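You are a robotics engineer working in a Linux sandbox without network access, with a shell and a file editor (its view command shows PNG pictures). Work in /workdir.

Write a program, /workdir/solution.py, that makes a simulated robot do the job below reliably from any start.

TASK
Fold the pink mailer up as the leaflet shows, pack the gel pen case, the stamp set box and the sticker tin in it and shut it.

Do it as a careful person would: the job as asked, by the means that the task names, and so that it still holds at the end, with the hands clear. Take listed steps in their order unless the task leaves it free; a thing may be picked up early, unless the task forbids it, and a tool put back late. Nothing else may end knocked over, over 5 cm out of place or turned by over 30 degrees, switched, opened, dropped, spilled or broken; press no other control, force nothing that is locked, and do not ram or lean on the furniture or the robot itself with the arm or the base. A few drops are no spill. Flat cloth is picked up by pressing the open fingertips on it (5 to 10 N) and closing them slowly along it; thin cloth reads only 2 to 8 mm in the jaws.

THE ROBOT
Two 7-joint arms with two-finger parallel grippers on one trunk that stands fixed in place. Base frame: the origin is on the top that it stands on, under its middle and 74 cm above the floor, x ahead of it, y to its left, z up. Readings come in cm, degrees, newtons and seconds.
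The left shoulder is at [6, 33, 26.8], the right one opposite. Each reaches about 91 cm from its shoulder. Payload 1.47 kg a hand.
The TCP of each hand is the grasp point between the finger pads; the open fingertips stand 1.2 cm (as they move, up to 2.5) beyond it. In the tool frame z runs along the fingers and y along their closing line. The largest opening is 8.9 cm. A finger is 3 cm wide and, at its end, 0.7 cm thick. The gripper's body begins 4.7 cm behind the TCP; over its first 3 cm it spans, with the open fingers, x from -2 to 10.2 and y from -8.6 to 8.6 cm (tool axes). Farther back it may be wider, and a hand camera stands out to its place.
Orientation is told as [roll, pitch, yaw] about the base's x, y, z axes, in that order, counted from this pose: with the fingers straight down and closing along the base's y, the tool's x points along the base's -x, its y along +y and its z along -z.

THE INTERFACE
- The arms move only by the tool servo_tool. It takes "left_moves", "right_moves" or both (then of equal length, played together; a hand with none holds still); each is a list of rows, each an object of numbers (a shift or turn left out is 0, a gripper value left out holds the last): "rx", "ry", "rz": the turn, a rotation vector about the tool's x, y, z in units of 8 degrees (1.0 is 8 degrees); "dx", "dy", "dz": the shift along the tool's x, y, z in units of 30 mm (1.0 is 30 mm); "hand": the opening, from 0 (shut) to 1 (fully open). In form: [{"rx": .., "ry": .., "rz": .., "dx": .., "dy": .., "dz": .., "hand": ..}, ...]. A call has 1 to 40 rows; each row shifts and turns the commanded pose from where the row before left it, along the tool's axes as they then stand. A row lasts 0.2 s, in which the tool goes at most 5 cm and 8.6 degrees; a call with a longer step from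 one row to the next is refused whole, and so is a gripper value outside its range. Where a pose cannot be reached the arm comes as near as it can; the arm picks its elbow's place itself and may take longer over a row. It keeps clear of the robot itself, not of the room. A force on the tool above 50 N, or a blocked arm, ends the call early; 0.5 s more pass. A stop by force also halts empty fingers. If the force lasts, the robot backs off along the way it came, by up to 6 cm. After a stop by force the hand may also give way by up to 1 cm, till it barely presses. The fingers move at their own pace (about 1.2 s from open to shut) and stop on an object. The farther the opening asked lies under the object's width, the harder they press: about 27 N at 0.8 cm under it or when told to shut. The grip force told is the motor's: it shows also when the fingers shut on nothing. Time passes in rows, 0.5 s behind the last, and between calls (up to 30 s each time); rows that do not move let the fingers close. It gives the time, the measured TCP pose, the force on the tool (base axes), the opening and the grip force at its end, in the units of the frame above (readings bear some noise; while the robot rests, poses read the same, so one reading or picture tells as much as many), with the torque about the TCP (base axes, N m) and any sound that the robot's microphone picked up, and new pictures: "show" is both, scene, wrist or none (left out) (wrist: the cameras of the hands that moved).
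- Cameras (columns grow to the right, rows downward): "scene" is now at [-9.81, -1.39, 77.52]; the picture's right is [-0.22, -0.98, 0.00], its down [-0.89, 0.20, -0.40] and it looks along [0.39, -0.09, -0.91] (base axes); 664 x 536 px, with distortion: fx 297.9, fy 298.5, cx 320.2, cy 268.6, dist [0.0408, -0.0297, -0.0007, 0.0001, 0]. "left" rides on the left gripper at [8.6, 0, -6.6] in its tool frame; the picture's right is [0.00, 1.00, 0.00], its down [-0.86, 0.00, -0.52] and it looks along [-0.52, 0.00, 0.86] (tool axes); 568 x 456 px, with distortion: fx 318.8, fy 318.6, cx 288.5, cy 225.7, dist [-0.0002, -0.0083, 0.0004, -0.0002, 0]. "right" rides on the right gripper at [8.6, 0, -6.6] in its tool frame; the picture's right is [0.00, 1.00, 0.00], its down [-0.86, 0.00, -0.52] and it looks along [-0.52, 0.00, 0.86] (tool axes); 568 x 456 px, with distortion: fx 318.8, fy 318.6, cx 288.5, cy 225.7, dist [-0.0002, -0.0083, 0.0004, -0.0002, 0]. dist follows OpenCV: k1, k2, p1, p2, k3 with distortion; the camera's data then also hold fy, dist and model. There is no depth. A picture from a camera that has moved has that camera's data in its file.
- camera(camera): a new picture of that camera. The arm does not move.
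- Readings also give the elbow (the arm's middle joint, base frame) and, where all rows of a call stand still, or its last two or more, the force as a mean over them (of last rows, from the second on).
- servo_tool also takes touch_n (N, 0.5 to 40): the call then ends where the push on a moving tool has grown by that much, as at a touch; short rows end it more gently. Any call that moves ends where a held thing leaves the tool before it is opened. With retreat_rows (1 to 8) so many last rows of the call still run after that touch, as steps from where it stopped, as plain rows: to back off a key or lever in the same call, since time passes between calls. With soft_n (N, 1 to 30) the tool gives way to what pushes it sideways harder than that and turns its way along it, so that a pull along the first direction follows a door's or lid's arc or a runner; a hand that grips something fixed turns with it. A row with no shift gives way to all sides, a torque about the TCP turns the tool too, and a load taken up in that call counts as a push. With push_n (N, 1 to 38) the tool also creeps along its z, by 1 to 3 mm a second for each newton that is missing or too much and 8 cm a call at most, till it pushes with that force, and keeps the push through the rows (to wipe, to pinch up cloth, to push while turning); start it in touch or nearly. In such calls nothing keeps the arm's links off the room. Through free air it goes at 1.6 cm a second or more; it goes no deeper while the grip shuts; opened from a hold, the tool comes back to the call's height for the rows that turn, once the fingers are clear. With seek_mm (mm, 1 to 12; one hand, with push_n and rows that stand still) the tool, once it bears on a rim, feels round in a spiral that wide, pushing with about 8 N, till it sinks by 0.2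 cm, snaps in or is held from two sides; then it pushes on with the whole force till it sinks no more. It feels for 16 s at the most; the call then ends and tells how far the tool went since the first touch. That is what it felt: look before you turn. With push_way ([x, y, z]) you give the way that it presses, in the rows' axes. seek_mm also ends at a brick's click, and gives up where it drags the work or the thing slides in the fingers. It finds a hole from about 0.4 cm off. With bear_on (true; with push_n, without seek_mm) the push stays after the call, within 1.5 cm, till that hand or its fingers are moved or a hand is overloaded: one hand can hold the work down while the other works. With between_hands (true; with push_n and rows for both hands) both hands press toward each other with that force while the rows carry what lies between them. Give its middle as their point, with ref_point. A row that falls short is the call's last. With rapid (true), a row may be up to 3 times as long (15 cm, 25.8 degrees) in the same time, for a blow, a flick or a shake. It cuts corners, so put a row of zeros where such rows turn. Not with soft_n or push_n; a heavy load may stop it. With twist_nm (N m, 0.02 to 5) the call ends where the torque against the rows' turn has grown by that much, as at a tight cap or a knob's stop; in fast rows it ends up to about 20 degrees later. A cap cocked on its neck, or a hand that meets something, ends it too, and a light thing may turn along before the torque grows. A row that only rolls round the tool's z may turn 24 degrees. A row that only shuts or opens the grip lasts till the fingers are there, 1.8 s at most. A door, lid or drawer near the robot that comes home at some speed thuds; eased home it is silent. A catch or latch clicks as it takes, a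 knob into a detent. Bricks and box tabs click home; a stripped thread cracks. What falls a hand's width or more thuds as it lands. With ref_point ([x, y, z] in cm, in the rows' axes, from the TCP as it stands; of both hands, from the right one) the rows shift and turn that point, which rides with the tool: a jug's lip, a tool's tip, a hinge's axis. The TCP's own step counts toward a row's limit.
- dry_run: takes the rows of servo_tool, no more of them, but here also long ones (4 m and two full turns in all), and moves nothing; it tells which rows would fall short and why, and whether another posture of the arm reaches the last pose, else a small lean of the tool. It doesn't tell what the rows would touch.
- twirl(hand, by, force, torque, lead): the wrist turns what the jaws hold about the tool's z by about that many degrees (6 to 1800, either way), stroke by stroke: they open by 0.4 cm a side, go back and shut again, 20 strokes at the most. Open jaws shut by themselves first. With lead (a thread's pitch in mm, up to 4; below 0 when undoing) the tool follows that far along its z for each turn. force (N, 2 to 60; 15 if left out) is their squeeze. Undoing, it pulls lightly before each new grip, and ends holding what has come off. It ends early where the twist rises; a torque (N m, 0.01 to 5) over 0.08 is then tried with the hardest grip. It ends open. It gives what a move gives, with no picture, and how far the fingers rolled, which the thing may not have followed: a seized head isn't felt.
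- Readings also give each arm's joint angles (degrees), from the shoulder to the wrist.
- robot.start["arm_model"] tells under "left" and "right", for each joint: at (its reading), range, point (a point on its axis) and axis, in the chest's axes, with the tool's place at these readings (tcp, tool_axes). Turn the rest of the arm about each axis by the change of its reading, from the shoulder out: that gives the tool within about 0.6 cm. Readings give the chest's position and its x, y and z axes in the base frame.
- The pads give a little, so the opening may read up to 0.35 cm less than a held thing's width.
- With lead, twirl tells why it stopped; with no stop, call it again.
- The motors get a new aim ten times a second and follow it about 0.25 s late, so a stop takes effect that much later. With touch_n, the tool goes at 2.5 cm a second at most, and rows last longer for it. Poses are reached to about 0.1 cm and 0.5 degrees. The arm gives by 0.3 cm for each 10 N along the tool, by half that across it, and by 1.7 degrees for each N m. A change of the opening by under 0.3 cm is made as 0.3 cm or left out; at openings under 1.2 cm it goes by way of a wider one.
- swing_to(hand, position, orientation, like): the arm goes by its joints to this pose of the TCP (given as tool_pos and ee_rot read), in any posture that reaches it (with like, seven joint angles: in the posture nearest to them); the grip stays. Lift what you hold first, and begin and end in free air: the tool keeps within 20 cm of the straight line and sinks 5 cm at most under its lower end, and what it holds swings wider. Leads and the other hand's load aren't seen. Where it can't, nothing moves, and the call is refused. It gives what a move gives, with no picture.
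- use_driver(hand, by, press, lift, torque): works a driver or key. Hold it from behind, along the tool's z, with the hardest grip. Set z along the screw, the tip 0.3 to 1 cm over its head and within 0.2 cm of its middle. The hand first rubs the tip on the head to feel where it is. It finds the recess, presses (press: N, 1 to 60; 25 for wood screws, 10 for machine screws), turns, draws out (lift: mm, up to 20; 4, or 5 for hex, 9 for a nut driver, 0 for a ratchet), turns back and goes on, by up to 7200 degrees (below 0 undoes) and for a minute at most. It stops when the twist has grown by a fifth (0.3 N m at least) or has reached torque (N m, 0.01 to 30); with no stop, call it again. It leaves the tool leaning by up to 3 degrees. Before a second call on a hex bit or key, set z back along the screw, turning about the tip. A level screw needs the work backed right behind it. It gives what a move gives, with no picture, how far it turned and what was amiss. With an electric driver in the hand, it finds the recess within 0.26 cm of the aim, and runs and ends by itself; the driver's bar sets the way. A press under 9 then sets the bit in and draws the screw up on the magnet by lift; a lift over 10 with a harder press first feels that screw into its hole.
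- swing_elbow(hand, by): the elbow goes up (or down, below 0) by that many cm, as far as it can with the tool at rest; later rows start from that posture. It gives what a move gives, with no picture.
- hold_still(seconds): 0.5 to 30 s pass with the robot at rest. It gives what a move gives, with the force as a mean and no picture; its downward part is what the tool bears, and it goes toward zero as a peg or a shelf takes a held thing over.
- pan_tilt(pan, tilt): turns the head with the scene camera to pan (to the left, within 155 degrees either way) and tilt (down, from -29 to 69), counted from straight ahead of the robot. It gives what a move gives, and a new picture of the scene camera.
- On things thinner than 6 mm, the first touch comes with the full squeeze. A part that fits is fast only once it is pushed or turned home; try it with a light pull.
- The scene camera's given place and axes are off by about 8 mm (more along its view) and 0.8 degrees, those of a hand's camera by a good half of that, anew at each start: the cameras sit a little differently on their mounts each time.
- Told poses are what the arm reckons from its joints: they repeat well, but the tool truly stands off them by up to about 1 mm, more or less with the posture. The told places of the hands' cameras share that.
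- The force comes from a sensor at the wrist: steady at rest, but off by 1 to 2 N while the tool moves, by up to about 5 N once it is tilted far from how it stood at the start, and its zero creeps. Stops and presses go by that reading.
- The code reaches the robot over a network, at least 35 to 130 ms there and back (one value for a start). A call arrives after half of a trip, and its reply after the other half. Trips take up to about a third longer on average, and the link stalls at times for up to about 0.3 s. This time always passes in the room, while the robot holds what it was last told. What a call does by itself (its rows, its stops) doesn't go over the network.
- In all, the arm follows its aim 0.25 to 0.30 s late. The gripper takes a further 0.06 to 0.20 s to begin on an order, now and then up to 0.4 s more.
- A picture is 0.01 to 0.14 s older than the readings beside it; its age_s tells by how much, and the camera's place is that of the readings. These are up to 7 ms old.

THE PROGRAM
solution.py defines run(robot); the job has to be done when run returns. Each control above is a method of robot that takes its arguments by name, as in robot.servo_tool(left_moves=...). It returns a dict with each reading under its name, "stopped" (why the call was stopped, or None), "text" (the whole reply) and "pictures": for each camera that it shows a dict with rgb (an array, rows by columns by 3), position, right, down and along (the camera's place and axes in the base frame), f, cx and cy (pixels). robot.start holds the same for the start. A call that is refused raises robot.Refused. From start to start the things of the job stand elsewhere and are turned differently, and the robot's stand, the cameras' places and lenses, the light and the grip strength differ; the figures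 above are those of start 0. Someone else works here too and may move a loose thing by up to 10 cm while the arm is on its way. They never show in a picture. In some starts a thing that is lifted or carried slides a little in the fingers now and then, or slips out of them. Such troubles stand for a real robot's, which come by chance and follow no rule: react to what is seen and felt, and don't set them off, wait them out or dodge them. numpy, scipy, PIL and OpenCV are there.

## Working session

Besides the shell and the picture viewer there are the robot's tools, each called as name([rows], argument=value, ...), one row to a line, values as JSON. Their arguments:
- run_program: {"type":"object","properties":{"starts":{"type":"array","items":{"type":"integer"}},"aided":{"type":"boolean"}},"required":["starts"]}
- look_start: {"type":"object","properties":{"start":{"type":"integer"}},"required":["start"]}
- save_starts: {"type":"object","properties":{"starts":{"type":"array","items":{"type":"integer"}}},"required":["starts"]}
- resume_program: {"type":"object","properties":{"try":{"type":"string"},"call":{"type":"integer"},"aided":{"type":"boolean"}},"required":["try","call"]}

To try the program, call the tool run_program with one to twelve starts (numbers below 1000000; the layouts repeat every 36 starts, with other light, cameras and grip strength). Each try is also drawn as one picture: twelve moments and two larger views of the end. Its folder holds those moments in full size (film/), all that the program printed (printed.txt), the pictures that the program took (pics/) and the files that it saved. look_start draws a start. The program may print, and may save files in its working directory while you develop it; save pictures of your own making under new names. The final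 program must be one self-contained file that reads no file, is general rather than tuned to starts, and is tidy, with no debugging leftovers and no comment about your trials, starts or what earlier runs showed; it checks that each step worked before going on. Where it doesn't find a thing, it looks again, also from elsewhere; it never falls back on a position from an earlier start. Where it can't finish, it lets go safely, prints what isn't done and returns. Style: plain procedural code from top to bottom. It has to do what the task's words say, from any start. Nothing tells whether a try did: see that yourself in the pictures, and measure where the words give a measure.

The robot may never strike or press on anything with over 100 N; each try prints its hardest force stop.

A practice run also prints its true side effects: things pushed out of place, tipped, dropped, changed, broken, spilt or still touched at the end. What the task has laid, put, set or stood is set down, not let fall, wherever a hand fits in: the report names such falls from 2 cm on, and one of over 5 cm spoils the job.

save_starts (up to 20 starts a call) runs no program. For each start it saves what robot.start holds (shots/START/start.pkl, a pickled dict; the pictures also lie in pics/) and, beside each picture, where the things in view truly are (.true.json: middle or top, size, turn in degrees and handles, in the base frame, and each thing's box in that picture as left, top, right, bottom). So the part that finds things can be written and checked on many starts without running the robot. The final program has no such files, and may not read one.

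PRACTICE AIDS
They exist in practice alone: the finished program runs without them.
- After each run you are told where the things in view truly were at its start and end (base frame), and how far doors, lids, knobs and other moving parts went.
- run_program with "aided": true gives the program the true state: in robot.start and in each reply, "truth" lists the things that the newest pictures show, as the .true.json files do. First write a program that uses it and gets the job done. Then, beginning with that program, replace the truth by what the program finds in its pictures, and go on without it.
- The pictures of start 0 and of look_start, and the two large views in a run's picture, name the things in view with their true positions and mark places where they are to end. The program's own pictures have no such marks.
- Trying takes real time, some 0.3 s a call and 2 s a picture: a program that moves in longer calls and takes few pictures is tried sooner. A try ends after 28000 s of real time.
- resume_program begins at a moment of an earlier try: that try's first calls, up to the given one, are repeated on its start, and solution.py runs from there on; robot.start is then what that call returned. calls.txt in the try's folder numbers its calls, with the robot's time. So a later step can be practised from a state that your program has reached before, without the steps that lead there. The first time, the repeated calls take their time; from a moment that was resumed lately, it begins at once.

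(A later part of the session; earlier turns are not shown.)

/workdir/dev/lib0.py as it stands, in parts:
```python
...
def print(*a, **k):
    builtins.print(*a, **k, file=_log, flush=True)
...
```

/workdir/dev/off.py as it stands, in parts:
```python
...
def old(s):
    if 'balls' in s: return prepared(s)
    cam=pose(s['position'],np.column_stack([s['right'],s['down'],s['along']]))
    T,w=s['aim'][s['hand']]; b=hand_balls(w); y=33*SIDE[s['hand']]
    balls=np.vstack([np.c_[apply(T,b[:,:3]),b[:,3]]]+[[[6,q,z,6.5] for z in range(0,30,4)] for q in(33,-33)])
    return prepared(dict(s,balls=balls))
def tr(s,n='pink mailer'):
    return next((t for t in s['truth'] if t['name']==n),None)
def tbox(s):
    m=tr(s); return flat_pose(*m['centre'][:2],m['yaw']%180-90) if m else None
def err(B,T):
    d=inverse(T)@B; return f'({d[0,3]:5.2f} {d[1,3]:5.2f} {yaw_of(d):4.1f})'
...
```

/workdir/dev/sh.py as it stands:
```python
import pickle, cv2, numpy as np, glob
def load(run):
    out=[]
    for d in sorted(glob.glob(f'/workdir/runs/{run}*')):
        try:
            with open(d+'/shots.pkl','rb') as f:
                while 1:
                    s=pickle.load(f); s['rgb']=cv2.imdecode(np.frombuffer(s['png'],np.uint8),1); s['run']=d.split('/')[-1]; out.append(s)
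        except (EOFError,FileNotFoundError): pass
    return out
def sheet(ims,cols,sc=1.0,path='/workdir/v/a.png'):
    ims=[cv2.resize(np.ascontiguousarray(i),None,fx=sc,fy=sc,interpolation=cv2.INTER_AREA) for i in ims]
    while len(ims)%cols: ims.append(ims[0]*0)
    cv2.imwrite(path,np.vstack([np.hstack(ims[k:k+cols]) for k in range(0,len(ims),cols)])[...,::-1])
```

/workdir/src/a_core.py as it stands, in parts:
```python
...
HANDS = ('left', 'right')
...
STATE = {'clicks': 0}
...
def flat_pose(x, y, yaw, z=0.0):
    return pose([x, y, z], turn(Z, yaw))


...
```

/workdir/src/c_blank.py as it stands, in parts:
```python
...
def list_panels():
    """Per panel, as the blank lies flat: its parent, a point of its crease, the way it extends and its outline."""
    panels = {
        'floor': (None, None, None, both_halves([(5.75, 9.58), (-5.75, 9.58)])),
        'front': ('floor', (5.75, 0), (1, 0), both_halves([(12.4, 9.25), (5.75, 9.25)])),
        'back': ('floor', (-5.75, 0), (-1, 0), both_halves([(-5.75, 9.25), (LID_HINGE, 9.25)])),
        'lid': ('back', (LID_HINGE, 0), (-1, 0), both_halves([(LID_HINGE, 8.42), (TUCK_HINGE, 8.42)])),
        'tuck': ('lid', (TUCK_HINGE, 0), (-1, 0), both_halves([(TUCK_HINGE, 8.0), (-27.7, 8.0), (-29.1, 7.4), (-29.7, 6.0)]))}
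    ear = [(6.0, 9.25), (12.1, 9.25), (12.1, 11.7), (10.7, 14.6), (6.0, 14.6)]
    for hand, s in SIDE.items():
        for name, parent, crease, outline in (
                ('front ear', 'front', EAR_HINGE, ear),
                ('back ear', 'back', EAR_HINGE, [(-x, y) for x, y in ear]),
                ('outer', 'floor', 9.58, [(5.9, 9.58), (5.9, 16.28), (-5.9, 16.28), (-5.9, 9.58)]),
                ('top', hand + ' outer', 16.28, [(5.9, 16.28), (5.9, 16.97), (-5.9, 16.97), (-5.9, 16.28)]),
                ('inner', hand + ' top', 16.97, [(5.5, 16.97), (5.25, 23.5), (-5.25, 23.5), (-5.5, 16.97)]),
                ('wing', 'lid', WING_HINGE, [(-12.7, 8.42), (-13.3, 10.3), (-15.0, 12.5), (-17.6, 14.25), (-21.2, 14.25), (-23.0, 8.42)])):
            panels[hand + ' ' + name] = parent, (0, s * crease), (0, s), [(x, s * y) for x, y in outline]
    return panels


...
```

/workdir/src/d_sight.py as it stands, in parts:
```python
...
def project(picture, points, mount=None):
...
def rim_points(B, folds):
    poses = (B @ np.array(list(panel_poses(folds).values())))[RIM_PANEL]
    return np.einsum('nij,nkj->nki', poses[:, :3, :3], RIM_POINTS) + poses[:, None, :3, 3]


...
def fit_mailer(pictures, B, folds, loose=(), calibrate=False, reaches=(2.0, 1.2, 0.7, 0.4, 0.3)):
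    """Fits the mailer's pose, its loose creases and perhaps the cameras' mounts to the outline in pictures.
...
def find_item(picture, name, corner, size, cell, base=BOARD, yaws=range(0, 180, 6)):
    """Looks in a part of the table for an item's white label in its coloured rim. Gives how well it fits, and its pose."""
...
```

View /workdir/v/a.png

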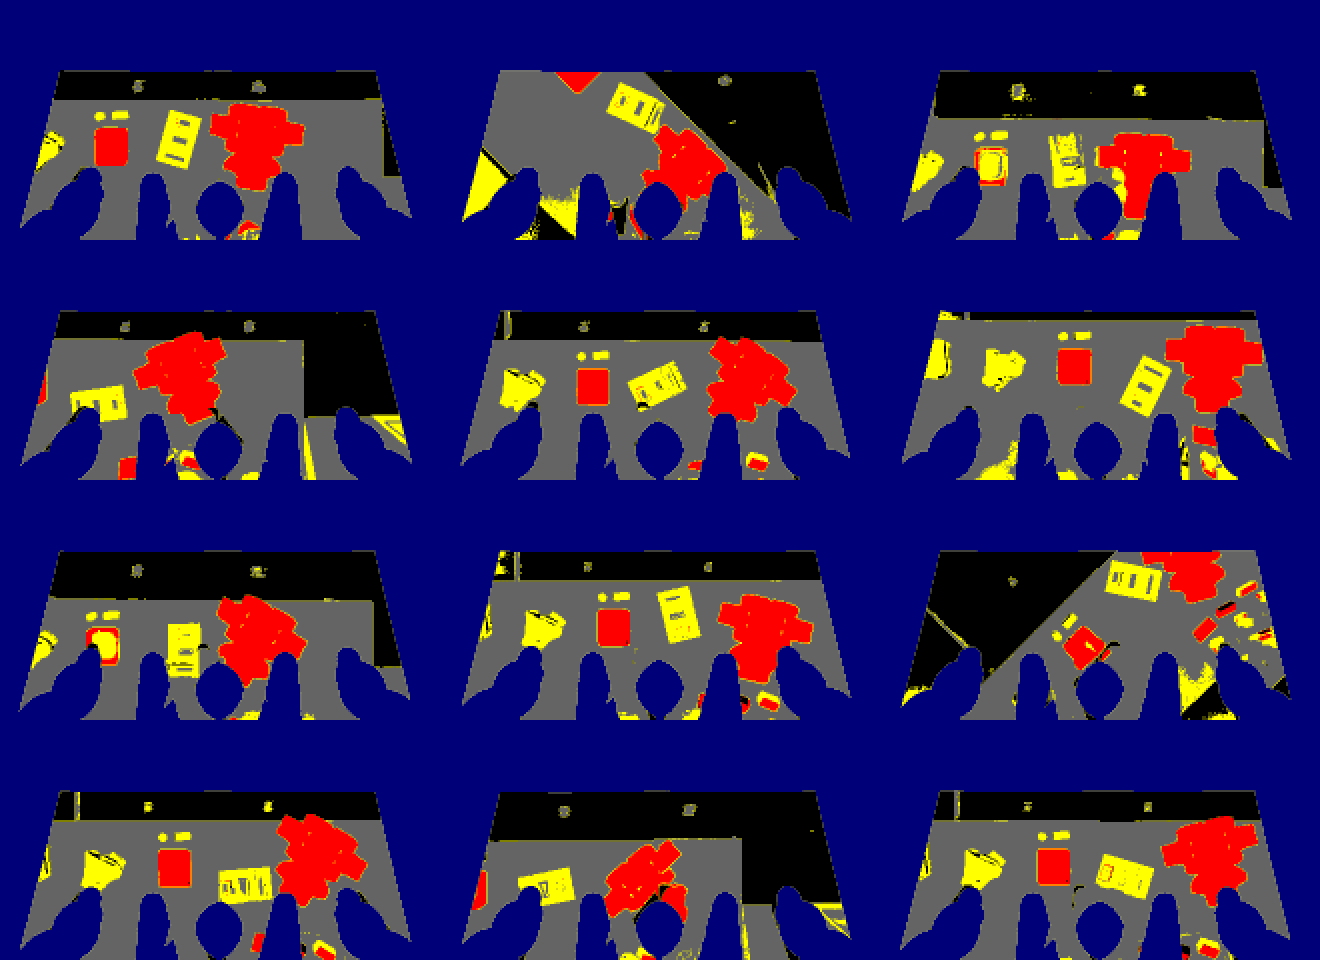

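```bash
cd /workdir/dev; cat > p3.py <<'E'
from off import *
import pickle
S=load('046'); runs=sorted({s['run'] for s in S}); ims=[]; R={}; M={}
for r in runs:
    P=[old(s) for s in S if s['run']==r]; STATE['mount']={h:np.zeros(6) for h in HANDS}
    use=[p for p in P if p['tag'] in('side','front')]
    T=next(tbox(p) for p in use if tbox(p) is not None); t=time.time()
    B,_,m,q=fit_mailer(use,T@flat_pose(.7,-.6,2),{},calibrate=True); t=time.time()-t; STATE['mount']=m; M[r]=m
    ms,miss=STATE['last']; k=0
    for p,(ch,nr,e,_) in zip(use,ms):
        pts=rim_points(B,{})[ch]; px=project(p,pts); sc=np.sum((px[:,2]-px[:,0])*nr,1)/.2
        for c,d,s_ in zip(ch,miss[k:k+len(ch)],sc): R.setdefault(c,[]).append(-d/s_)
        k+=len(ch)
    out=f"{r[9:]:>3} n{len(use)} {err(B,T)} q{q:.2f} rms{np.median(np.abs(miss)):.2f} {t:.1f}s L{m['left'].round(1)} R{m['right'].round(1)}\n      "
    for p in P:
        if p['tag'] in('survey','over','low') and tbox(p) is not None:
            B1,_,_,q=fit_mailer([p],tbox(p),{}); out+=f" {p['tag'][:2]}{p['hand'][0]}{err(B1,tbox(p))}"
        if p['tag'] in ITEMS and tr(p,p['tag']):
            t_=tr(p,p['tag']); sc,I=find_item(p,p['tag'],np.array(t_['centre'][:2])-10.03,(20,20),0.1,yaws=np.arange(-9,9,1)+t_['yaw'])
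            out+=f" {p['tag'][:3]}{sc:.2f}{err(I,flat_pose(*t_['centre'][:2],t_['yaw']))}"
    print(out)
pickle.dump(M,open('m046.pkl','wb'))
im=np.full((1000,900,3),255,np.uint8); pt=lambda p:(int(450-p[1]*18),int(280-p[0]*18))
for o in BLANK_OUTLINES: cv2.polylines(im,[np.array([pt(p) for p in o])],True,(200,200,200),1)
for c,v in R.items():
    if len(v)>3:
        p=RIM_POINTS[c]; d=np.median(v); cv2.line(im,pt(p[0]),pt(p[0]+(p[2]-p[0])/.2*d*10),(255,0,0),1); cv2.circle(im,pt(p[0]),1,(0,0,0),-1)
sheet([im[:900]],1)
E
python3 p3.py
```

```text
  1 n4 ( 0.05  0.08  0.3) q0.93 rms0.41 0.2s L[ 0.   0.   0.7 -0.2 -0.2 -0.2] R[-0.  -0.2  0.2 -0.4  0.2  0.3]
       sul( 0.37  0.34 -0.2) sur(-0.08 -0.10 -0.3) ovr( 0.04 -0.04 -0.3) lor( 0.16 -0.03  0.2) gel0.74( 0.09 -0.05  1.0) sta0.67( 0.28  0.01 -0.0) sti0.77( 0.31 -0.09  2.0)
 11 n4 (-0.05 -0.15 -0.1) q0.82 rms0.21 0.2s L[ 0.3 -0.2  1.2  0.2 -0.1 -0.3] R[ 0.3  0.1  0.1 -0.1  0.   0.3]
       sul(-0.02 -0.26  0.1) sur(-0.04 -0.16 -0.1) ovl(-0.01  0.00 -0.1) lol(-0.00 -0.09 -0.1) gel0.69( 0.01  0.04 -1.0) sta0.68( 0.11  0.08 -0.0) sti0.81( 0.01  0.04 -1.0)
 13 n4 ( 0.05 -0.06 -0.5) q0.93 rms0.24 0.2s L[ 0.3  0.1  0.1 -0.4  0.2  0.1] R[ 0.  -0.2  0.6 -0.2  0.2 -0.6]
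       sul(-0.05  0.08 -0.4) sur( 0.11 -0.05 -0.4) ovl( 0.14  0.03 -0.3) lol( 0.13 -0.01 -0.3) gel0.47(-0.98 -0.35  1.0) sta0.68( 0.06 -0.08  0.0) sti0.79( 0.06 -0.08  1.0)
 14 n4 ( 0.18 -0.18  0.1) q0.91 rms0.43 0.2s L[-0.2  0.1  1.2  0.1  0.2 -0.7] R[-0.1 -0.5  0.5 -0.5  0.1  0.4]
       sul( 0.20 -0.19  0.8) sur(-0.11 -0.31  0.5) ovr( 0.13 -0.20  0.6) lor( 0.08 -0.07  0.2) gel0.69( 0.16 -0.06 -0.0) sta0.66( 0.26 -0.07 -0.0) sti0.79( 0.36 -0.09 -0.0)
 17 n4 ( 0.10  0.01  0.0) q0.94 rms0.42 0.2s L[-0.2  0.2 -0.2 -0.2  0.4 -0.1] R[ 0.1 -0.3 -0.  -0.1  0.4  0.1]
       sul( 0.00  0.00 -0.0) sur( 0.11 -0.10 -0.0) ovr( 0.08 -0.08  0.1) lor( 0.04  0.00  0.0) gel0.73(-0.18  0.01 -0.0) sta0.70(-0.23 -0.08 -0.0) sti0.80(-0.23 -0.08 -0.0)
 19 n4 ( 0.12  0.03  0.0) q0.94 rms0.46 0.2s L[-0.1  0.1 -0.2 -0.3  0.2 -0.2] R[-0.2 -0.2  1.3  0.1 -0.3  0.3]
       sul( 0.00  0.00 -0.0) sur(-0.18  0.03  0.3) ovr(-0.04 -0.14  0.1) lor( 0.15  0.08 -0.2) gel0.71(-0.09  0.03  0.0) sta0.69(-0.05  0.17  0.0) sti0.81( 0.08  0.12 -1.0)
 21 n4 ( 0.14  0.25 -0.3) q0.92 rms0.47 0.2s L[ 0.1  0.1 -0.3 -0.3 -0.8  0.1] R[ 0.  -0.3  0.5  0.  -0.2  0.6]
       sul(-0.53  0.02 -0.4) sur( 0.04  0.23 -0.6) ovl( 0.02  0.03 -0.6) lol( 0.20  0.13 -0.2) gel0.39( 0.06 -0.77  2.0) sta0.64( 0.17 -0.27 -1.0) sti0.70( 0.07 -0.17 -0.0)
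 29 n4 ( 0.12  0.07 -0.2) q0.91 rms0.48 0.2s L[-0.1 -0.3 -0.5 -0.4  0.1 -0.2] R[ 0.2 -0.3 -0.  -0.3 -0.3  0.2]
       sul( 0.00  0.00  0.0) sur( 0.01  0.07  0.4) ovr( 0.09  0.12  0.6) lor( 0.24 -0.05 -0.4) gel0.70(-0.05  0.08  0.0) sta0.65( 0.04  0.06  1.0) sti0.82( 0.16  0.14  1.0)
  3 n4 ( 0.20  0.13 -0.1) q0.92 rms0.39 0.2s L[ 0.2 -0.5  0.   0.1  0.4  0.2] R[-0.   0.4 -0.1  0.2  0.3 -0.5]
       sul( 0.00  0.00 -0.0) sur(-0.05 -0.19 -0.3) ovr( 0.06 -0.06 -0.4) lor( 0.08 -0.03 -0.4) gel0.64( 0.04 -0.06  0.0) sta0.46(-0.06 -0.08  1.0) sti0.72(-0.23 -0.22 -1.0)
 30 n4 ( 0.03  0.08 -0.3) q0.94 rms0.39 0.2s L[ 0.3 -0.3  0.3 -0.  -0.3 -0.2] R[-0.2 -0.3  0.8 -0.2 -0.   0.1]
       sul( 0.00  0.00 -0.0) sur( 0.07  0.02  0.1) ovr( 0.09  0.05  0.3) lor( 0.13 -0.04 -0.2) gel0.73(-0.18 -0.15 -0.0) sta0.68(-0.18 -0.15 -0.0) sti0.75(-0.28 -0.05  1.0)
  6 n4 ( 0.05 -0.06  0.2) q0.89 rms0.48 0.2s L[-0.2 -0.5  0.6 -0.1  0.2 -0. ] R[ 0.6  0.   0.1 -0.7  0.3 -0.3]
       sul( 0.14 -0.06  0.4) sur(-0.14  0.03  0.3) ovr( 0.07  0.05  0.4) lor( 0.02  0.02  0.0) gel0.68(-0.02  0.07  1.0) sta0.68( 0.06 -0.04  1.0) sti0.78( 0.18  0.04  1.0)
  7 n4 ( 0.14 -0.02 -0.2) q0.94 rms0.40 0.2s L[ 0.2 -0.1  0.  -0.4 -0.1  0. ] R[ 0.2 -0.4  0.3  0.1 -0.   0.2]
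       sul( 0.00  0.00 -0.0) sur( 0.17 -0.02 -0.1) ovr( 0.05 -0.06 -0.2) lor( 0.16 -0.07 -0.3) gel0.64(-0.11 -0.21  1.0) sta0.63(-0.24 -0.15  1.0) sti0.66(-0.21 -0.24 -1.0)
```

View /workdir/v/a.png

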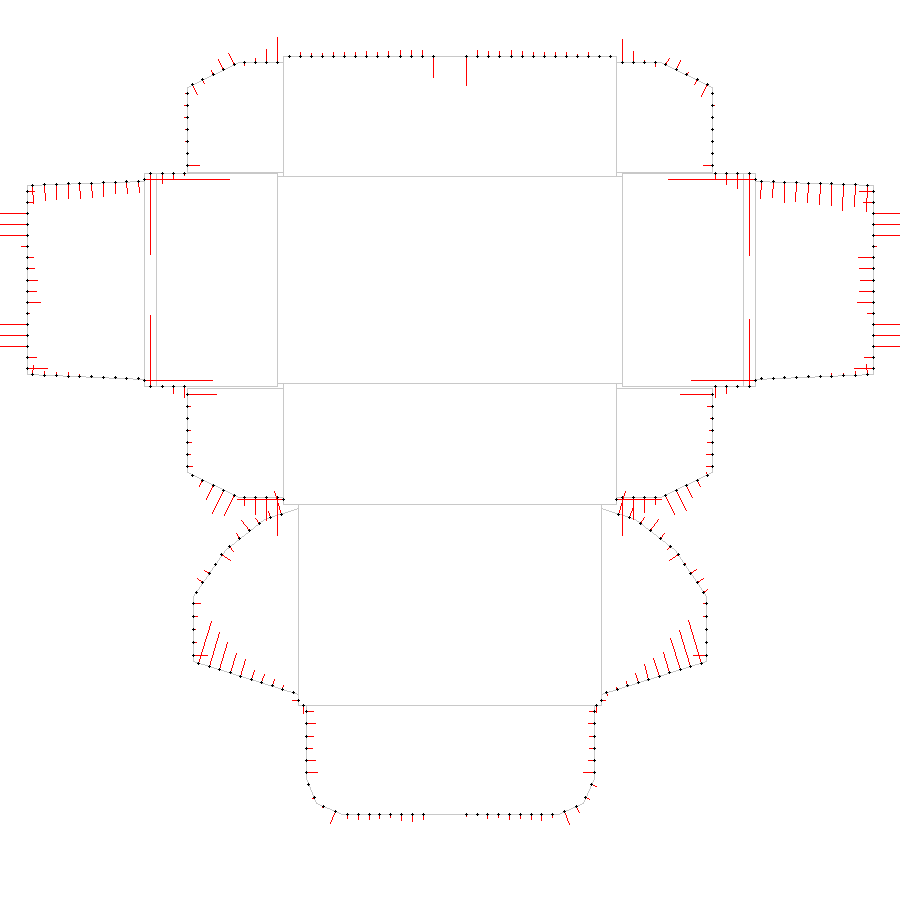

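```bash
cd /workdir; python3 - <<'E'
s=open('src/c_blank.py').read()
s=s.replace("[(6.0, 9.25), (12.1, 9.25), (12.1, 11.7), (10.7, 14.6), (6.0, 14.6)]","[(6.03, 9.25), (12.2, 9.25), (12.2, 11.7), (10.7, 14.55), (6.03, 14.55)]")
s=s.replace("[(5.9, 16.28), (5.9, 16.97), (-5.9, 16.97), (-5.9, 16.28)]","[(5.45, 16.28), (5.45, 16.97), (-5.45, 16.97), (-5.45, 16.28)]")
s=s.replace("[(5.5, 16.97), (5.25, 23.5), (-5.25, 23.5), (-5.5, 16.97)]","[(5.45, 16.97), (5.2, 23.45), (-5.2, 23.45), (-5.45, 16.97)]")
s=s.replace("(-17.6, 14.25), (-21.2, 14.25)","(-17.6, 14.22), (-20.95, 14.22)").replace("(-13.3, 10.3)","(-13.35, 10.3)").replace("(-29.1, 7.4), (-29.7, 6.0)","(-29.15, 7.4), (-29.78, 6.0)")
open('src/c_blank.py','w').write(s)
E
ls runs/038_start37; for r in 035 036 037 038 039 040; do echo == $r; grep -E "around|pinched|other off|pressed|rocked|under|level|squeezed|^down|free|heard|stopped|out " runs/${r}_start37/log.txt | cut -c1-210 | head -14; done
```

```text
calls.txt
film
film.png
log.txt
pics
printed.txt
solution.py
== 035
around t92 L(-0.1 9.1 1.70 w4.0 F -0 0 0) R(5.8 -3.8 3.09 w0.3 F 1 1 4) lfe=93 lbe=92 front=90 back=80 ro=2 box(-0.0 0.1 0.5 y0 t2)
pinched t95 L(-0.2 9.2 1.79 w0.3 F -0 1 0) R(5.7 -3.9 3.08 w0.3 F 1 -1 4) lfe=90 lbe=90 front=90 back=80 ro=2 box(0.0 0.0 0.5 y0 t2)
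other off t99 L(-0.2 9.1 1.84 w0.3 F -0 0 0) R(5.7 -3.8 10.97 w3.0 F 1 0 0) lfe=90 lbe=90 front=90 back=80 box(-0.1 -0.1 0.9 y0 t1)
pressed t101 L(-0.1 9.3 1.28 w0.3 F -0 -0 0) R(5.7 -3.8 10.96 w3.0 F 1 0 0) lfe=90 lbe=90 front=90 back=80 box(-0.0 0.1 0.3 y0 t1)
pressed t102 L(-0.0 9.3 1.01 w0.3 F 0 -0 0) R(5.7 -3.8 10.96 w3.0 F 1 0 0) lfe=90 lbe=90 front=90 back=80 box(0.1 0.1 0.2 y0 t0)
pressed t102 L(-0.0 9.2 1.00 w0.3 F -3 1 8) R(5.7 -3.8 10.97 w3.0 F 1 0 0) lfe=90 lbe=91 front=90 back=80 box(0.1 0.0 0.2 y0 t0)
out t126 L(0.1 9.3 0.88 w0.3 F 1 1 5) R(0.0 -17.5 10.96 w0.0 F 3 1 1) lfe=91 lbe=91 front=91 back=82 box(0.1 0.1 0.2 y-1 t0)
rocked t128 L(-0.0 9.4 2.05 w0.3 F 0 0 -0) R(0.5 -26.0 9.94 w0.0 F 3 1 1) lfe=90 lbe=90 front=90 back=82 box(-0.0 0.2 2.3 y-1 t6)
under t130 L(-0.0 9.4 2.05 w0.3 F 0 -0 -0) R(0.5 -21.8 1.54 w0.0 F 3 -0 1) lfe=90 lbe=90 front=90 back=82 box(-0.0 0.1 2.3 y-1 t6)
level t132 L(0.0 9.2 0.87 w0.3 F 1 -1 4) R(0.5 -21.8 1.53 w0.0 F 3 -0 0) lfe=90 lbe=90 ri=5 rt=6 front=91 ro=11 back=82 box(0.1 0.0 0.2 y0 t0)
squeezed t150 L(0.1 9.3 0.83 w0.3 F 1 -0 4) R(0.6 -9.3 1.40 w0.9 F -1 0 4) ro=90 rfe=90 lfe=90 lbe=90 front=91 back=82 box(0.1 0.0 0.2 y0 t0)
free t151 L(0.1 9.3 0.83 w0.3 F 0 0 4) R(0.6 -9.2 1.32 w3.0 F 0 0 -0) ro=90 rfe=90 lfe=90 lbe=90 front=91 back=82 box(0.1 0.0 0.2 y0 t0)
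== 036
stopped: stopped in row 1 (right hand): the held thing left the tool; the commanded pose is now the measured one
squeezed t151 L(0.1 9.2 0.83 w0.3 F 0 -0 1) R(0.4 -9.3 1.01 w0.9 F 0 0 -0) ro=90 ri=110 rfe=90 lfe=90 rt=70 lbe=90 rbe=90 front=91 back=82 box(0.1 -0.1 0.2 y0 t0)
free t159 L(0.1 9.2 0.83 w0.3 F 0 0 0) R(8.0 -20.0 14.97 w0.0 F 2 0 0) lfe=90 lbe=90 front=91 back=82 rt=70 ri=109 rfe=90 ro=90 box(0.1 -0.1 0.2 y0 t0)
== 037
pressed t104 L(-0.0 9.2 0.98 w0.3 F -2 2 8) R(5.7 -3.8 10.96 w3.0 F 1 0 0) lfe=91 lbe=91 front=90 back=80 box(0.1 0.0 0.2 y0 t0)
pressed t107 L(-0.0 9.2 0.86 w0.3 F -3 2 12) R(5.7 -3.8 10.97 w3.0 F 1 0 0) lfe=92 lbe=92 front=91 back=82 box(0.1 0.0 0.2 y0 t0)
pressed t109 L(0.0 9.1 0.74 w0.3 F -4 3 15) R(5.7 -3.8 10.97 w3.0 F 1 0 0) lfe=92 lbe=92 front=92 back=84 box(0.1 0.0 0.2 y0 t0)
pressed t112 L(0.1 9.1 0.65 w0.3 F -3 2 18) R(5.7 -3.8 10.97 w3.0 F 1 0 -0) lfe=92 lbe=92 front=92 back=84 box(0.2 -0.1 0.2 y0 t0)
pressed t114 L(0.2 9.1 0.47 w0.3 F -4 3 20) R(5.7 -3.8 10.97 w3.0 F 1 0 0) lfe=92 lbe=92 front=92 back=87 box(0.2 -0.1 0.2 y0 t0)
out t145 L(-0.2 9.2 0.46 w0.3 F -0 -0 3) R(0.0 -17.5 10.95 w0.0 F 3 0 1) lfe=90 lbe=90 front=92 back=87 rfe=95 box(-0.3 -0.1 0.2 y-1 t0)
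rocked t147 L(-0.2 9.3 1.90 w0.3 F 0 0 0) R(0.5 -26.0 10.01 w0.0 F 3 0 1) lfe=90 lbe=90 front=92 back=87 box(-0.2 0.1 2.7 y0 t6)
under t150 L(-0.1 9.3 1.90 w0.3 F 0 0 0) R(0.6 -21.7 1.48 w0.0 F 3 0 1) lfe=90 lbe=90 front=92 back=87 box(-0.2 0.1 2.6 y0 t6)
level t151 L(-0.1 9.2 0.48 w0.3 F -0 1 2) R(0.5 -21.8 1.46 w0.0 F 3 -0 0) lfe=90 lbe=90 ri=5 rt=6 front=92 ro=11 back=87 rfe=95 box(-0.1 -0.0 0.2 y0 t0)
squeezed t169 L(-0.1 9.2 0.51 w0.3 F 1 -1 4) R(0.8 -8.9 1.94 w2.2 F -6 4 19) ri=81 ro=89 rfe=90 rt=86 lfe=89 lbe=89 rbe=90 front=91 back=86 box(0.0 -0.2 0.2 y0 t0)
free t171 L(-0.1 9.2 0.53 w0.3 F 0 0 4) R(0.8 -9.0 2.04 w3.0 F 0 0 -0) ri=99 ro=89 rfe=90 rt=73 lfe=90 lbe=90 rbe=90 front=91 back=86 box(0.0 0.0 0.2 y0 t0)
== 038
squeezed t171 L(-0.1 9.2 0.52 w0.3 F -0 0 4) R(0.5 -9.3 2.16 w1.0 F -0 -1 -0) ro=90 rfe=90 lfe=90 lbe=90 rbe=90 front=91 back=86 box(-0.1 -0.0 0.2 y0 t0)
down t172 L(-0.1 9.2 0.52 w0.3 F 0 0 4) R(0.6 -9.3 2.16 w1.0 F -3 -3 8) ro=90 rfe=90 lfe=90 lbe=90 rbe=90 front=91 back=86 box(-0.1 -0.0 0.2 y0 t0)
   > 173.9 ['heard: click, click'] {}
free t174 L(-0.1 9.2 0.52 w0.3 F -1 1 5) R(0.6 -9.3 2.18 w3.0 F -0 0 -0) ro=90 rfe=90 lfe=90 lbe=90 rbe=90 front=91 back=86 box(-0.1 -0.0 0.2 y0 t0)
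== 039
rocked t182 L(0.4 26.0 9.86 w0.0 F 0 0 0) R(0.5 -9.5 3.42 w1.0 F 1 -0 -1) ri=100 ro=90 rt=80 rfe=90 front=91 back=87 box(-0.1 -0.0 2.5 y0 t6)
under t185 L(0.4 21.8 1.35 w0.0 F 0 0 0) R(0.6 -9.6 3.37 w1.0 F 0 0 -1) ri=100 ro=90 rt=80 rfe=90 front=90 back=87 box(-0.1 -0.1 2.5 y0 t7)
level t186 L(0.4 21.9 1.34 w0.0 F -0 1 -0) R(0.7 -9.3 2.15 w1.0 F -1 -2 7) ri=100 ro=90 rt=80 rfe=90 li=5 lt=6 front=90 lo=10 back=87 lfe=90 box(-0.0 -0.0 0.2 y0 t1)
squeezed t198 L(0.5 9.4 2.30 w0.9 F -0 2 4) R(0.7 -9.1 2.15 w0.9 F -0 -1 8) li=109 ri=100 lo=90 ro=90 lt=71 rt=81 rfe=90 lfe=90 lbe=90 front=90 back=87 box(0.0 0.1 0.2 y0 t0)
down t199 L(0.5 9.4 2.29 w0.9 F -2 3 9) R(0.7 -9.1 2.15 w0.9 F -0 -0 7) li=109 ri=100 lo=90 ro=90 lt=71 rt=81 rfe=90 lfe=90 lbe=90 front=90 back=87 box(0.0 0.1 0.2 y0 t0)
free t201 L(0.5 9.4 2.32 w3.0 F 0 0 0) R(0.7 -9.1 2.15 w0.9 F 0 -0 6) li=103 ri=100 lo=90 ro=90 lt=76 rt=81 rfe=90 lfe=90 lbe=90 front=90 back=87 box(0.0 0.1 0.2 y0 t0)
== 040
   > 211.3 ['heard: click, click'] {}
top pressed t216 L(0.6 8.5 6.20 w0.0 F -7 3 24) R(0.5 -9.3 10.92 w3.0 F 0 -0 -0) lt=91 li=89 lo=90 lfe=90 rt=81 lbe=90 ri=99 ro=90 rfe=90 front=90 box(0.2 0.4 0.2 y1 t0)
top free t217 L(0.4 8.7 7.78 w0.0 F 0 0 0) R(0.5 -9.3 10.90 w3.0 F 0 0 -0) lt=90 rt=81 li=89 lo=90 lfe=90 lbe=90 ri=99 ro=90 rfe=90 box(0.2 0.7 0.2 y2 t0)
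top pressed t223 L(0.4 8.7 7.90 w0.0 F 0 0 0) R(0.8 -8.7 7.04 w0.0 F -7 0 23) rt=82 lt=90 ri=97 ro=90 rfe=90 li=89 lo=90 lfe=90 lbe=90 box(0.4 0.8 0.2 y2 t0)
top free t224 L(0.4 8.7 7.88 w0.0 F 0 0 0) R(0.5 -8.8 8.99 w0.0 F 0 0 -1) lt=90 rt=82 li=89 lo=90 lfe=90 ri=97 ro=90 lbe=90 rfe=90 box(0.3 0.8 0.2 y2 t0)
down t241 L(-0.1 -0.1 5.15 w0.0 F -1 1 0) R(2.0 -25.0 15.98 w0.0 F 0 0 -1) lbe=90 back=91 lid=13 box(7.0 -12.8 0.2 y-15 t0)
down t242 L(-0.0 0.0 4.11 w0.0 F 0 0 0) R(2.0 -25.0 15.98 w0.0 F 0 -0 -0) lbe=90 back=91 lid=13 box(7.0 -12.8 0.2 y-15 t0)
down t243 L(-0.0 0.0 3.16 w0.0 F 0 0 0) R(2.0 -25.0 15.98 w0.0 F 0 -0 -1) lbe=90 back=91 lid=13 box(7.0 -12.8 0.2 y-15 t0)
down t244 L(-0.0 0.0 2.61 w0.0 F 0 0 0) R(2.0 -25.0 15.98 w0.0 F 0 -0 -0) lbe=90 back=91 lid=13 box(7.0 -12.8 0.2 y-16 t0)
down t245 L(0.0 -0.0 2.19 w0.0 F 0 0 0) R(2.0 -25.0 15.98 w0.0 F 0 -0 -1) lbe=90 back=91 lid=13 box(7.1 -12.8 0.2 y-16 t0)
out t247 L(-0.1 -0.1 11.17 w0.8 F -0 0 1) R(2.0 -25.0 15.98 w0.0 F 0 0 -0) lid=13 lbe=90 back=91 box(7.2 -12.8 0.2 y-17 t0)
down t261 L(-0.0 -0.0 4.93 w4.8 F 0 0 0) R(2.0 -25.0 15.98 w0.0 F 0 0 -0) lbe=90 back=91 lid=14 box(7.4 -12.8 0.2 y-19 t0)
down t262 L(-0.0 -0.0 3.94 w4.8 F 0 0 -0) R(2.0 -25.0 15.98 w0.0 F 1 -0 -0) lbe=90 back=91 lid=14 box(7.6 -12.9 0.2 y-20 t0)
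down t263 L(-0.0 -0.1 2.91 w4.8 F 0 0 0) R(2.0 -25.0 15.98 w0.0 F 0 0 -0) lbe=90 back=91 lid=14 box(7.7 -12.9 0.2 y-21 t0)
```

```bash
cd /workdir; for f in f6 f7 f8 f9; do echo == $f; sed -n '/^def run/,$p' dev/$f.py | cut -c1-200; done; sed -n '/^def run/,$p' dev/f10.py | cut -c1-200; cut -c1-170 runs/041_start37/log.txt | head -30
```

```text
== f6
def run(robot):
    begin(robot); B = flat_pose(39.9, -19.3, -10); h='left'; s=1; P = lambda *rows: placed(B, [roller(s, *r) for r in rows])
    STATE['aim']['left']=measured('left'), opening('left')
    for r in ((9.0, 11.0, 40, 5.0), (7.4, 10.0, 30, 4.8), (6.6, 8.8, 20, 4.6), (6.5, 7.0, 10, 4.5), (6.5, 5.8, 0, 4.4), (6.5, 4.2, 0, 3.9), (6.5, 2.6, 0, 3.5), (7.2, 2.0, 0, 2.7), (7.8, 1.5, 0, 2.1), 
        move(h, P(r), 1.0); peek(); st('roll', B)
    move(h, P((8.75, 1.0, 0, 1.0))); grip(h, 0); peek(); st('squeezed', B); note(STATE['reply']['text'][-100:], list(STATE['reply']))
    grip(h, 3); nudge(h, 9 * Z); peek(); st('free', B)
== f7
== f8
== f9
front held t235 L(1.0 19.0 12.96 w0.0 F 0 0 0) R(5.7 -2.0 3.00 w0.3 F 1 0 0) front=90 rfe=90 ri=97 rt=82 ro=90 back=89 lfe=90 li=89 lt=90 lo=90 box(-0.0 -0.1 0.2 y0 t0)
wing t238 L(-8.6 13.0 12.42 w0.0 F 0 0 1) R(5.7 -2.0 3.00 w0.3 F 1 0 0) lw=1 back=89 lbe=90 box(-0.0 -0.1 0.2 y0 t0)
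wing t239 L(-4.5 13.0 12.46 w0.0 F -2 -0 0) R(5.8 -2.0 3.00 w0.3 F 4 1 0) lw=16 back=91 lbe=90 box(0.1 -0.0 0.3 y-1 t1)
wing t240 L(-1.7 11.2 12.44 w0.0 F -2 1 0) R(5.7 -2.0 2.98 w0.3 F 3 -1 0) lw=59 lbe=90 back=91 box(-0.0 -0.1 0.3 y0 t1)
wing t241 L(-0.1 8.7 12.49 w0.0 F -1 2 0) R(5.7 -2.0 3.00 w0.3 F 2 -1 0) lw=90 lbe=90 box(-0.0 -0.1 0.3 y0 t1)
wing t242 L(-0.7 6.5 12.47 w0.0 F 0 2 0) R(5.7 -2.0 3.01 w0.3 F 1 -2 0) lid=1 lbe=90 box(-0.0 -0.1 0.2 y0 t0)
wing t243 L(-2.1 4.6 12.56 w0.0 F 1 2 1) R(5.7 -2.0 3.00 w0.3 F 1 -1 0) lid=-2 lbe=90 box(-0.0 -0.1 0.2 y0 t0)
wing t244 L(-4.0 3.8 12.51 w0.0 F 1 1 0) R(5.7 -2.0 3.01 w0.3 F 0 -1 0) lid=-4 lbe=90 box(-0.0 -0.1 0.2 y0 t0)
held t249 L(-4.0 3.8 12.51 w0.0 F 1 1 0) R(5.7 -2.0 3.01 w0.3 F 1 0 0) lid=-4 box(-0.0 -0.1 0.2 y0 t0)
out t252 L(3.0 17.1 13.00 w0.0 F -0 0 0) R(5.7 -2.0 3.00 w0.3 F 1 0 0) lw=100 box(-0.0 -0.1 0.2 y0 t0)
swung t257 L(0.0 14.4 10.46 w8.8 F 0 0 0) R(5.7 -2.0 3.00 w0.3 F 2 0 0) front=90 lt=90 rfe=90 lw=100 ri=97 rt=82 ro=90 lo=90 li=89 lfe=90 lbe=90 box(-0.0 -0.1 0.2 y0 t0)
rim t263 L(0.1 10.4 6.55 w8.9 F -6 5 19) R(5.7 -2.0 2.99 w0.3 F 2 -0 0) lt=90 front=90 lo=90 li=89 lfe=90 lbe=90 lw=100 rfe=90 ri=97 rt=82 ro=90 box(-0.0 -0.1 0.2 y0 t0)
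swung t269 L(0.2 10.4 6.53 w8.9 F -5 4 19) R(6.0 -17.0 14.00 w3.0 F 3 0 1) lt=90 lo=90 li=89 lfe=90 lbe=90 lw=100 front=90 back=89 rt=82 box(-0.0 -0.1 0.2 y0 t0)
wing t272 L(0.2 10.4 6.53 w8.9 F -4 4 18) R(-8.5 -12.9 12.45 w0.0 F 3 0 1) rw=0 lbe=90 lw=100 back=89 lid=-1 box(-0.0 -0.1 0.2 y0 t0)
wing t273 L(0.3 10.4 6.49 w9.0 F -2 2 17) R(-4.5 -13.0 12.44 w0.0 F 1 -1 1) rw=15 lbe=90 lid=8 box(0.5 -0.3 0.2 y2 t0)
wing t274 L(0.4 10.5 6.47 w9.0 F -1 3 16) R(-1.7 -11.1 12.47 w0.0 F 1 -1 1) rw=57 lbe=90 box(0.6 -0.4 0.4 y2 t1)
wing t276 L(0.4 10.5 6.47 w9.0 F -1 4 17) R(-0.1 -8.7 12.56 w0.0 F 2 -3 2) rw=95 lbe=90 lid=7 box(0.6 -0.4 0.5 y2 t2)
wing t276 L(0.4 10.5 6.46 w9.0 F -1 3 16) R(-0.7 -6.4 12.52 w0.0 F 4 -2 1) rw=136 lbe=90 lw=100 lid=-1 box(0.6 -0.4 0.4 y2 t1)
wing t277 L(0.4 10.4 6.47 w9.0 F -1 2 16) R(-2.1 -4.7 12.43 w0.0 F 4 -1 0) rw=160 lbe=90 lw=100 lid=-3 box(0.6 -0.4 0.3 y2 t1)
wing t278 L(0.4 10.4 6.45 w9.0 F -1 2 16) R(-4.0 -3.9 12.53 w0.0 F 5 -1 1) rw=172 lbe=90 lid=-6 lw=100 box(0.5 -0.4 0.3 y2 t1)
held t284 L(0.4 10.3 6.45 w9.0 F -1 2 15) R(-4.0 -3.9 12.50 w0.0 F 5 -1 1) rw=172 lid=-6 lw=100 box(0.5 -0.4 0.3 y2 t1)
out t286 L(0.3 10.3 6.46 w9.0 F -1 1 15) R(3.0 -17.1 12.95 w0.0 F 3 0 1) lw=100 rw=101 lid=-1 box(0.5 -0.4 0.2 y2 t0)
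```

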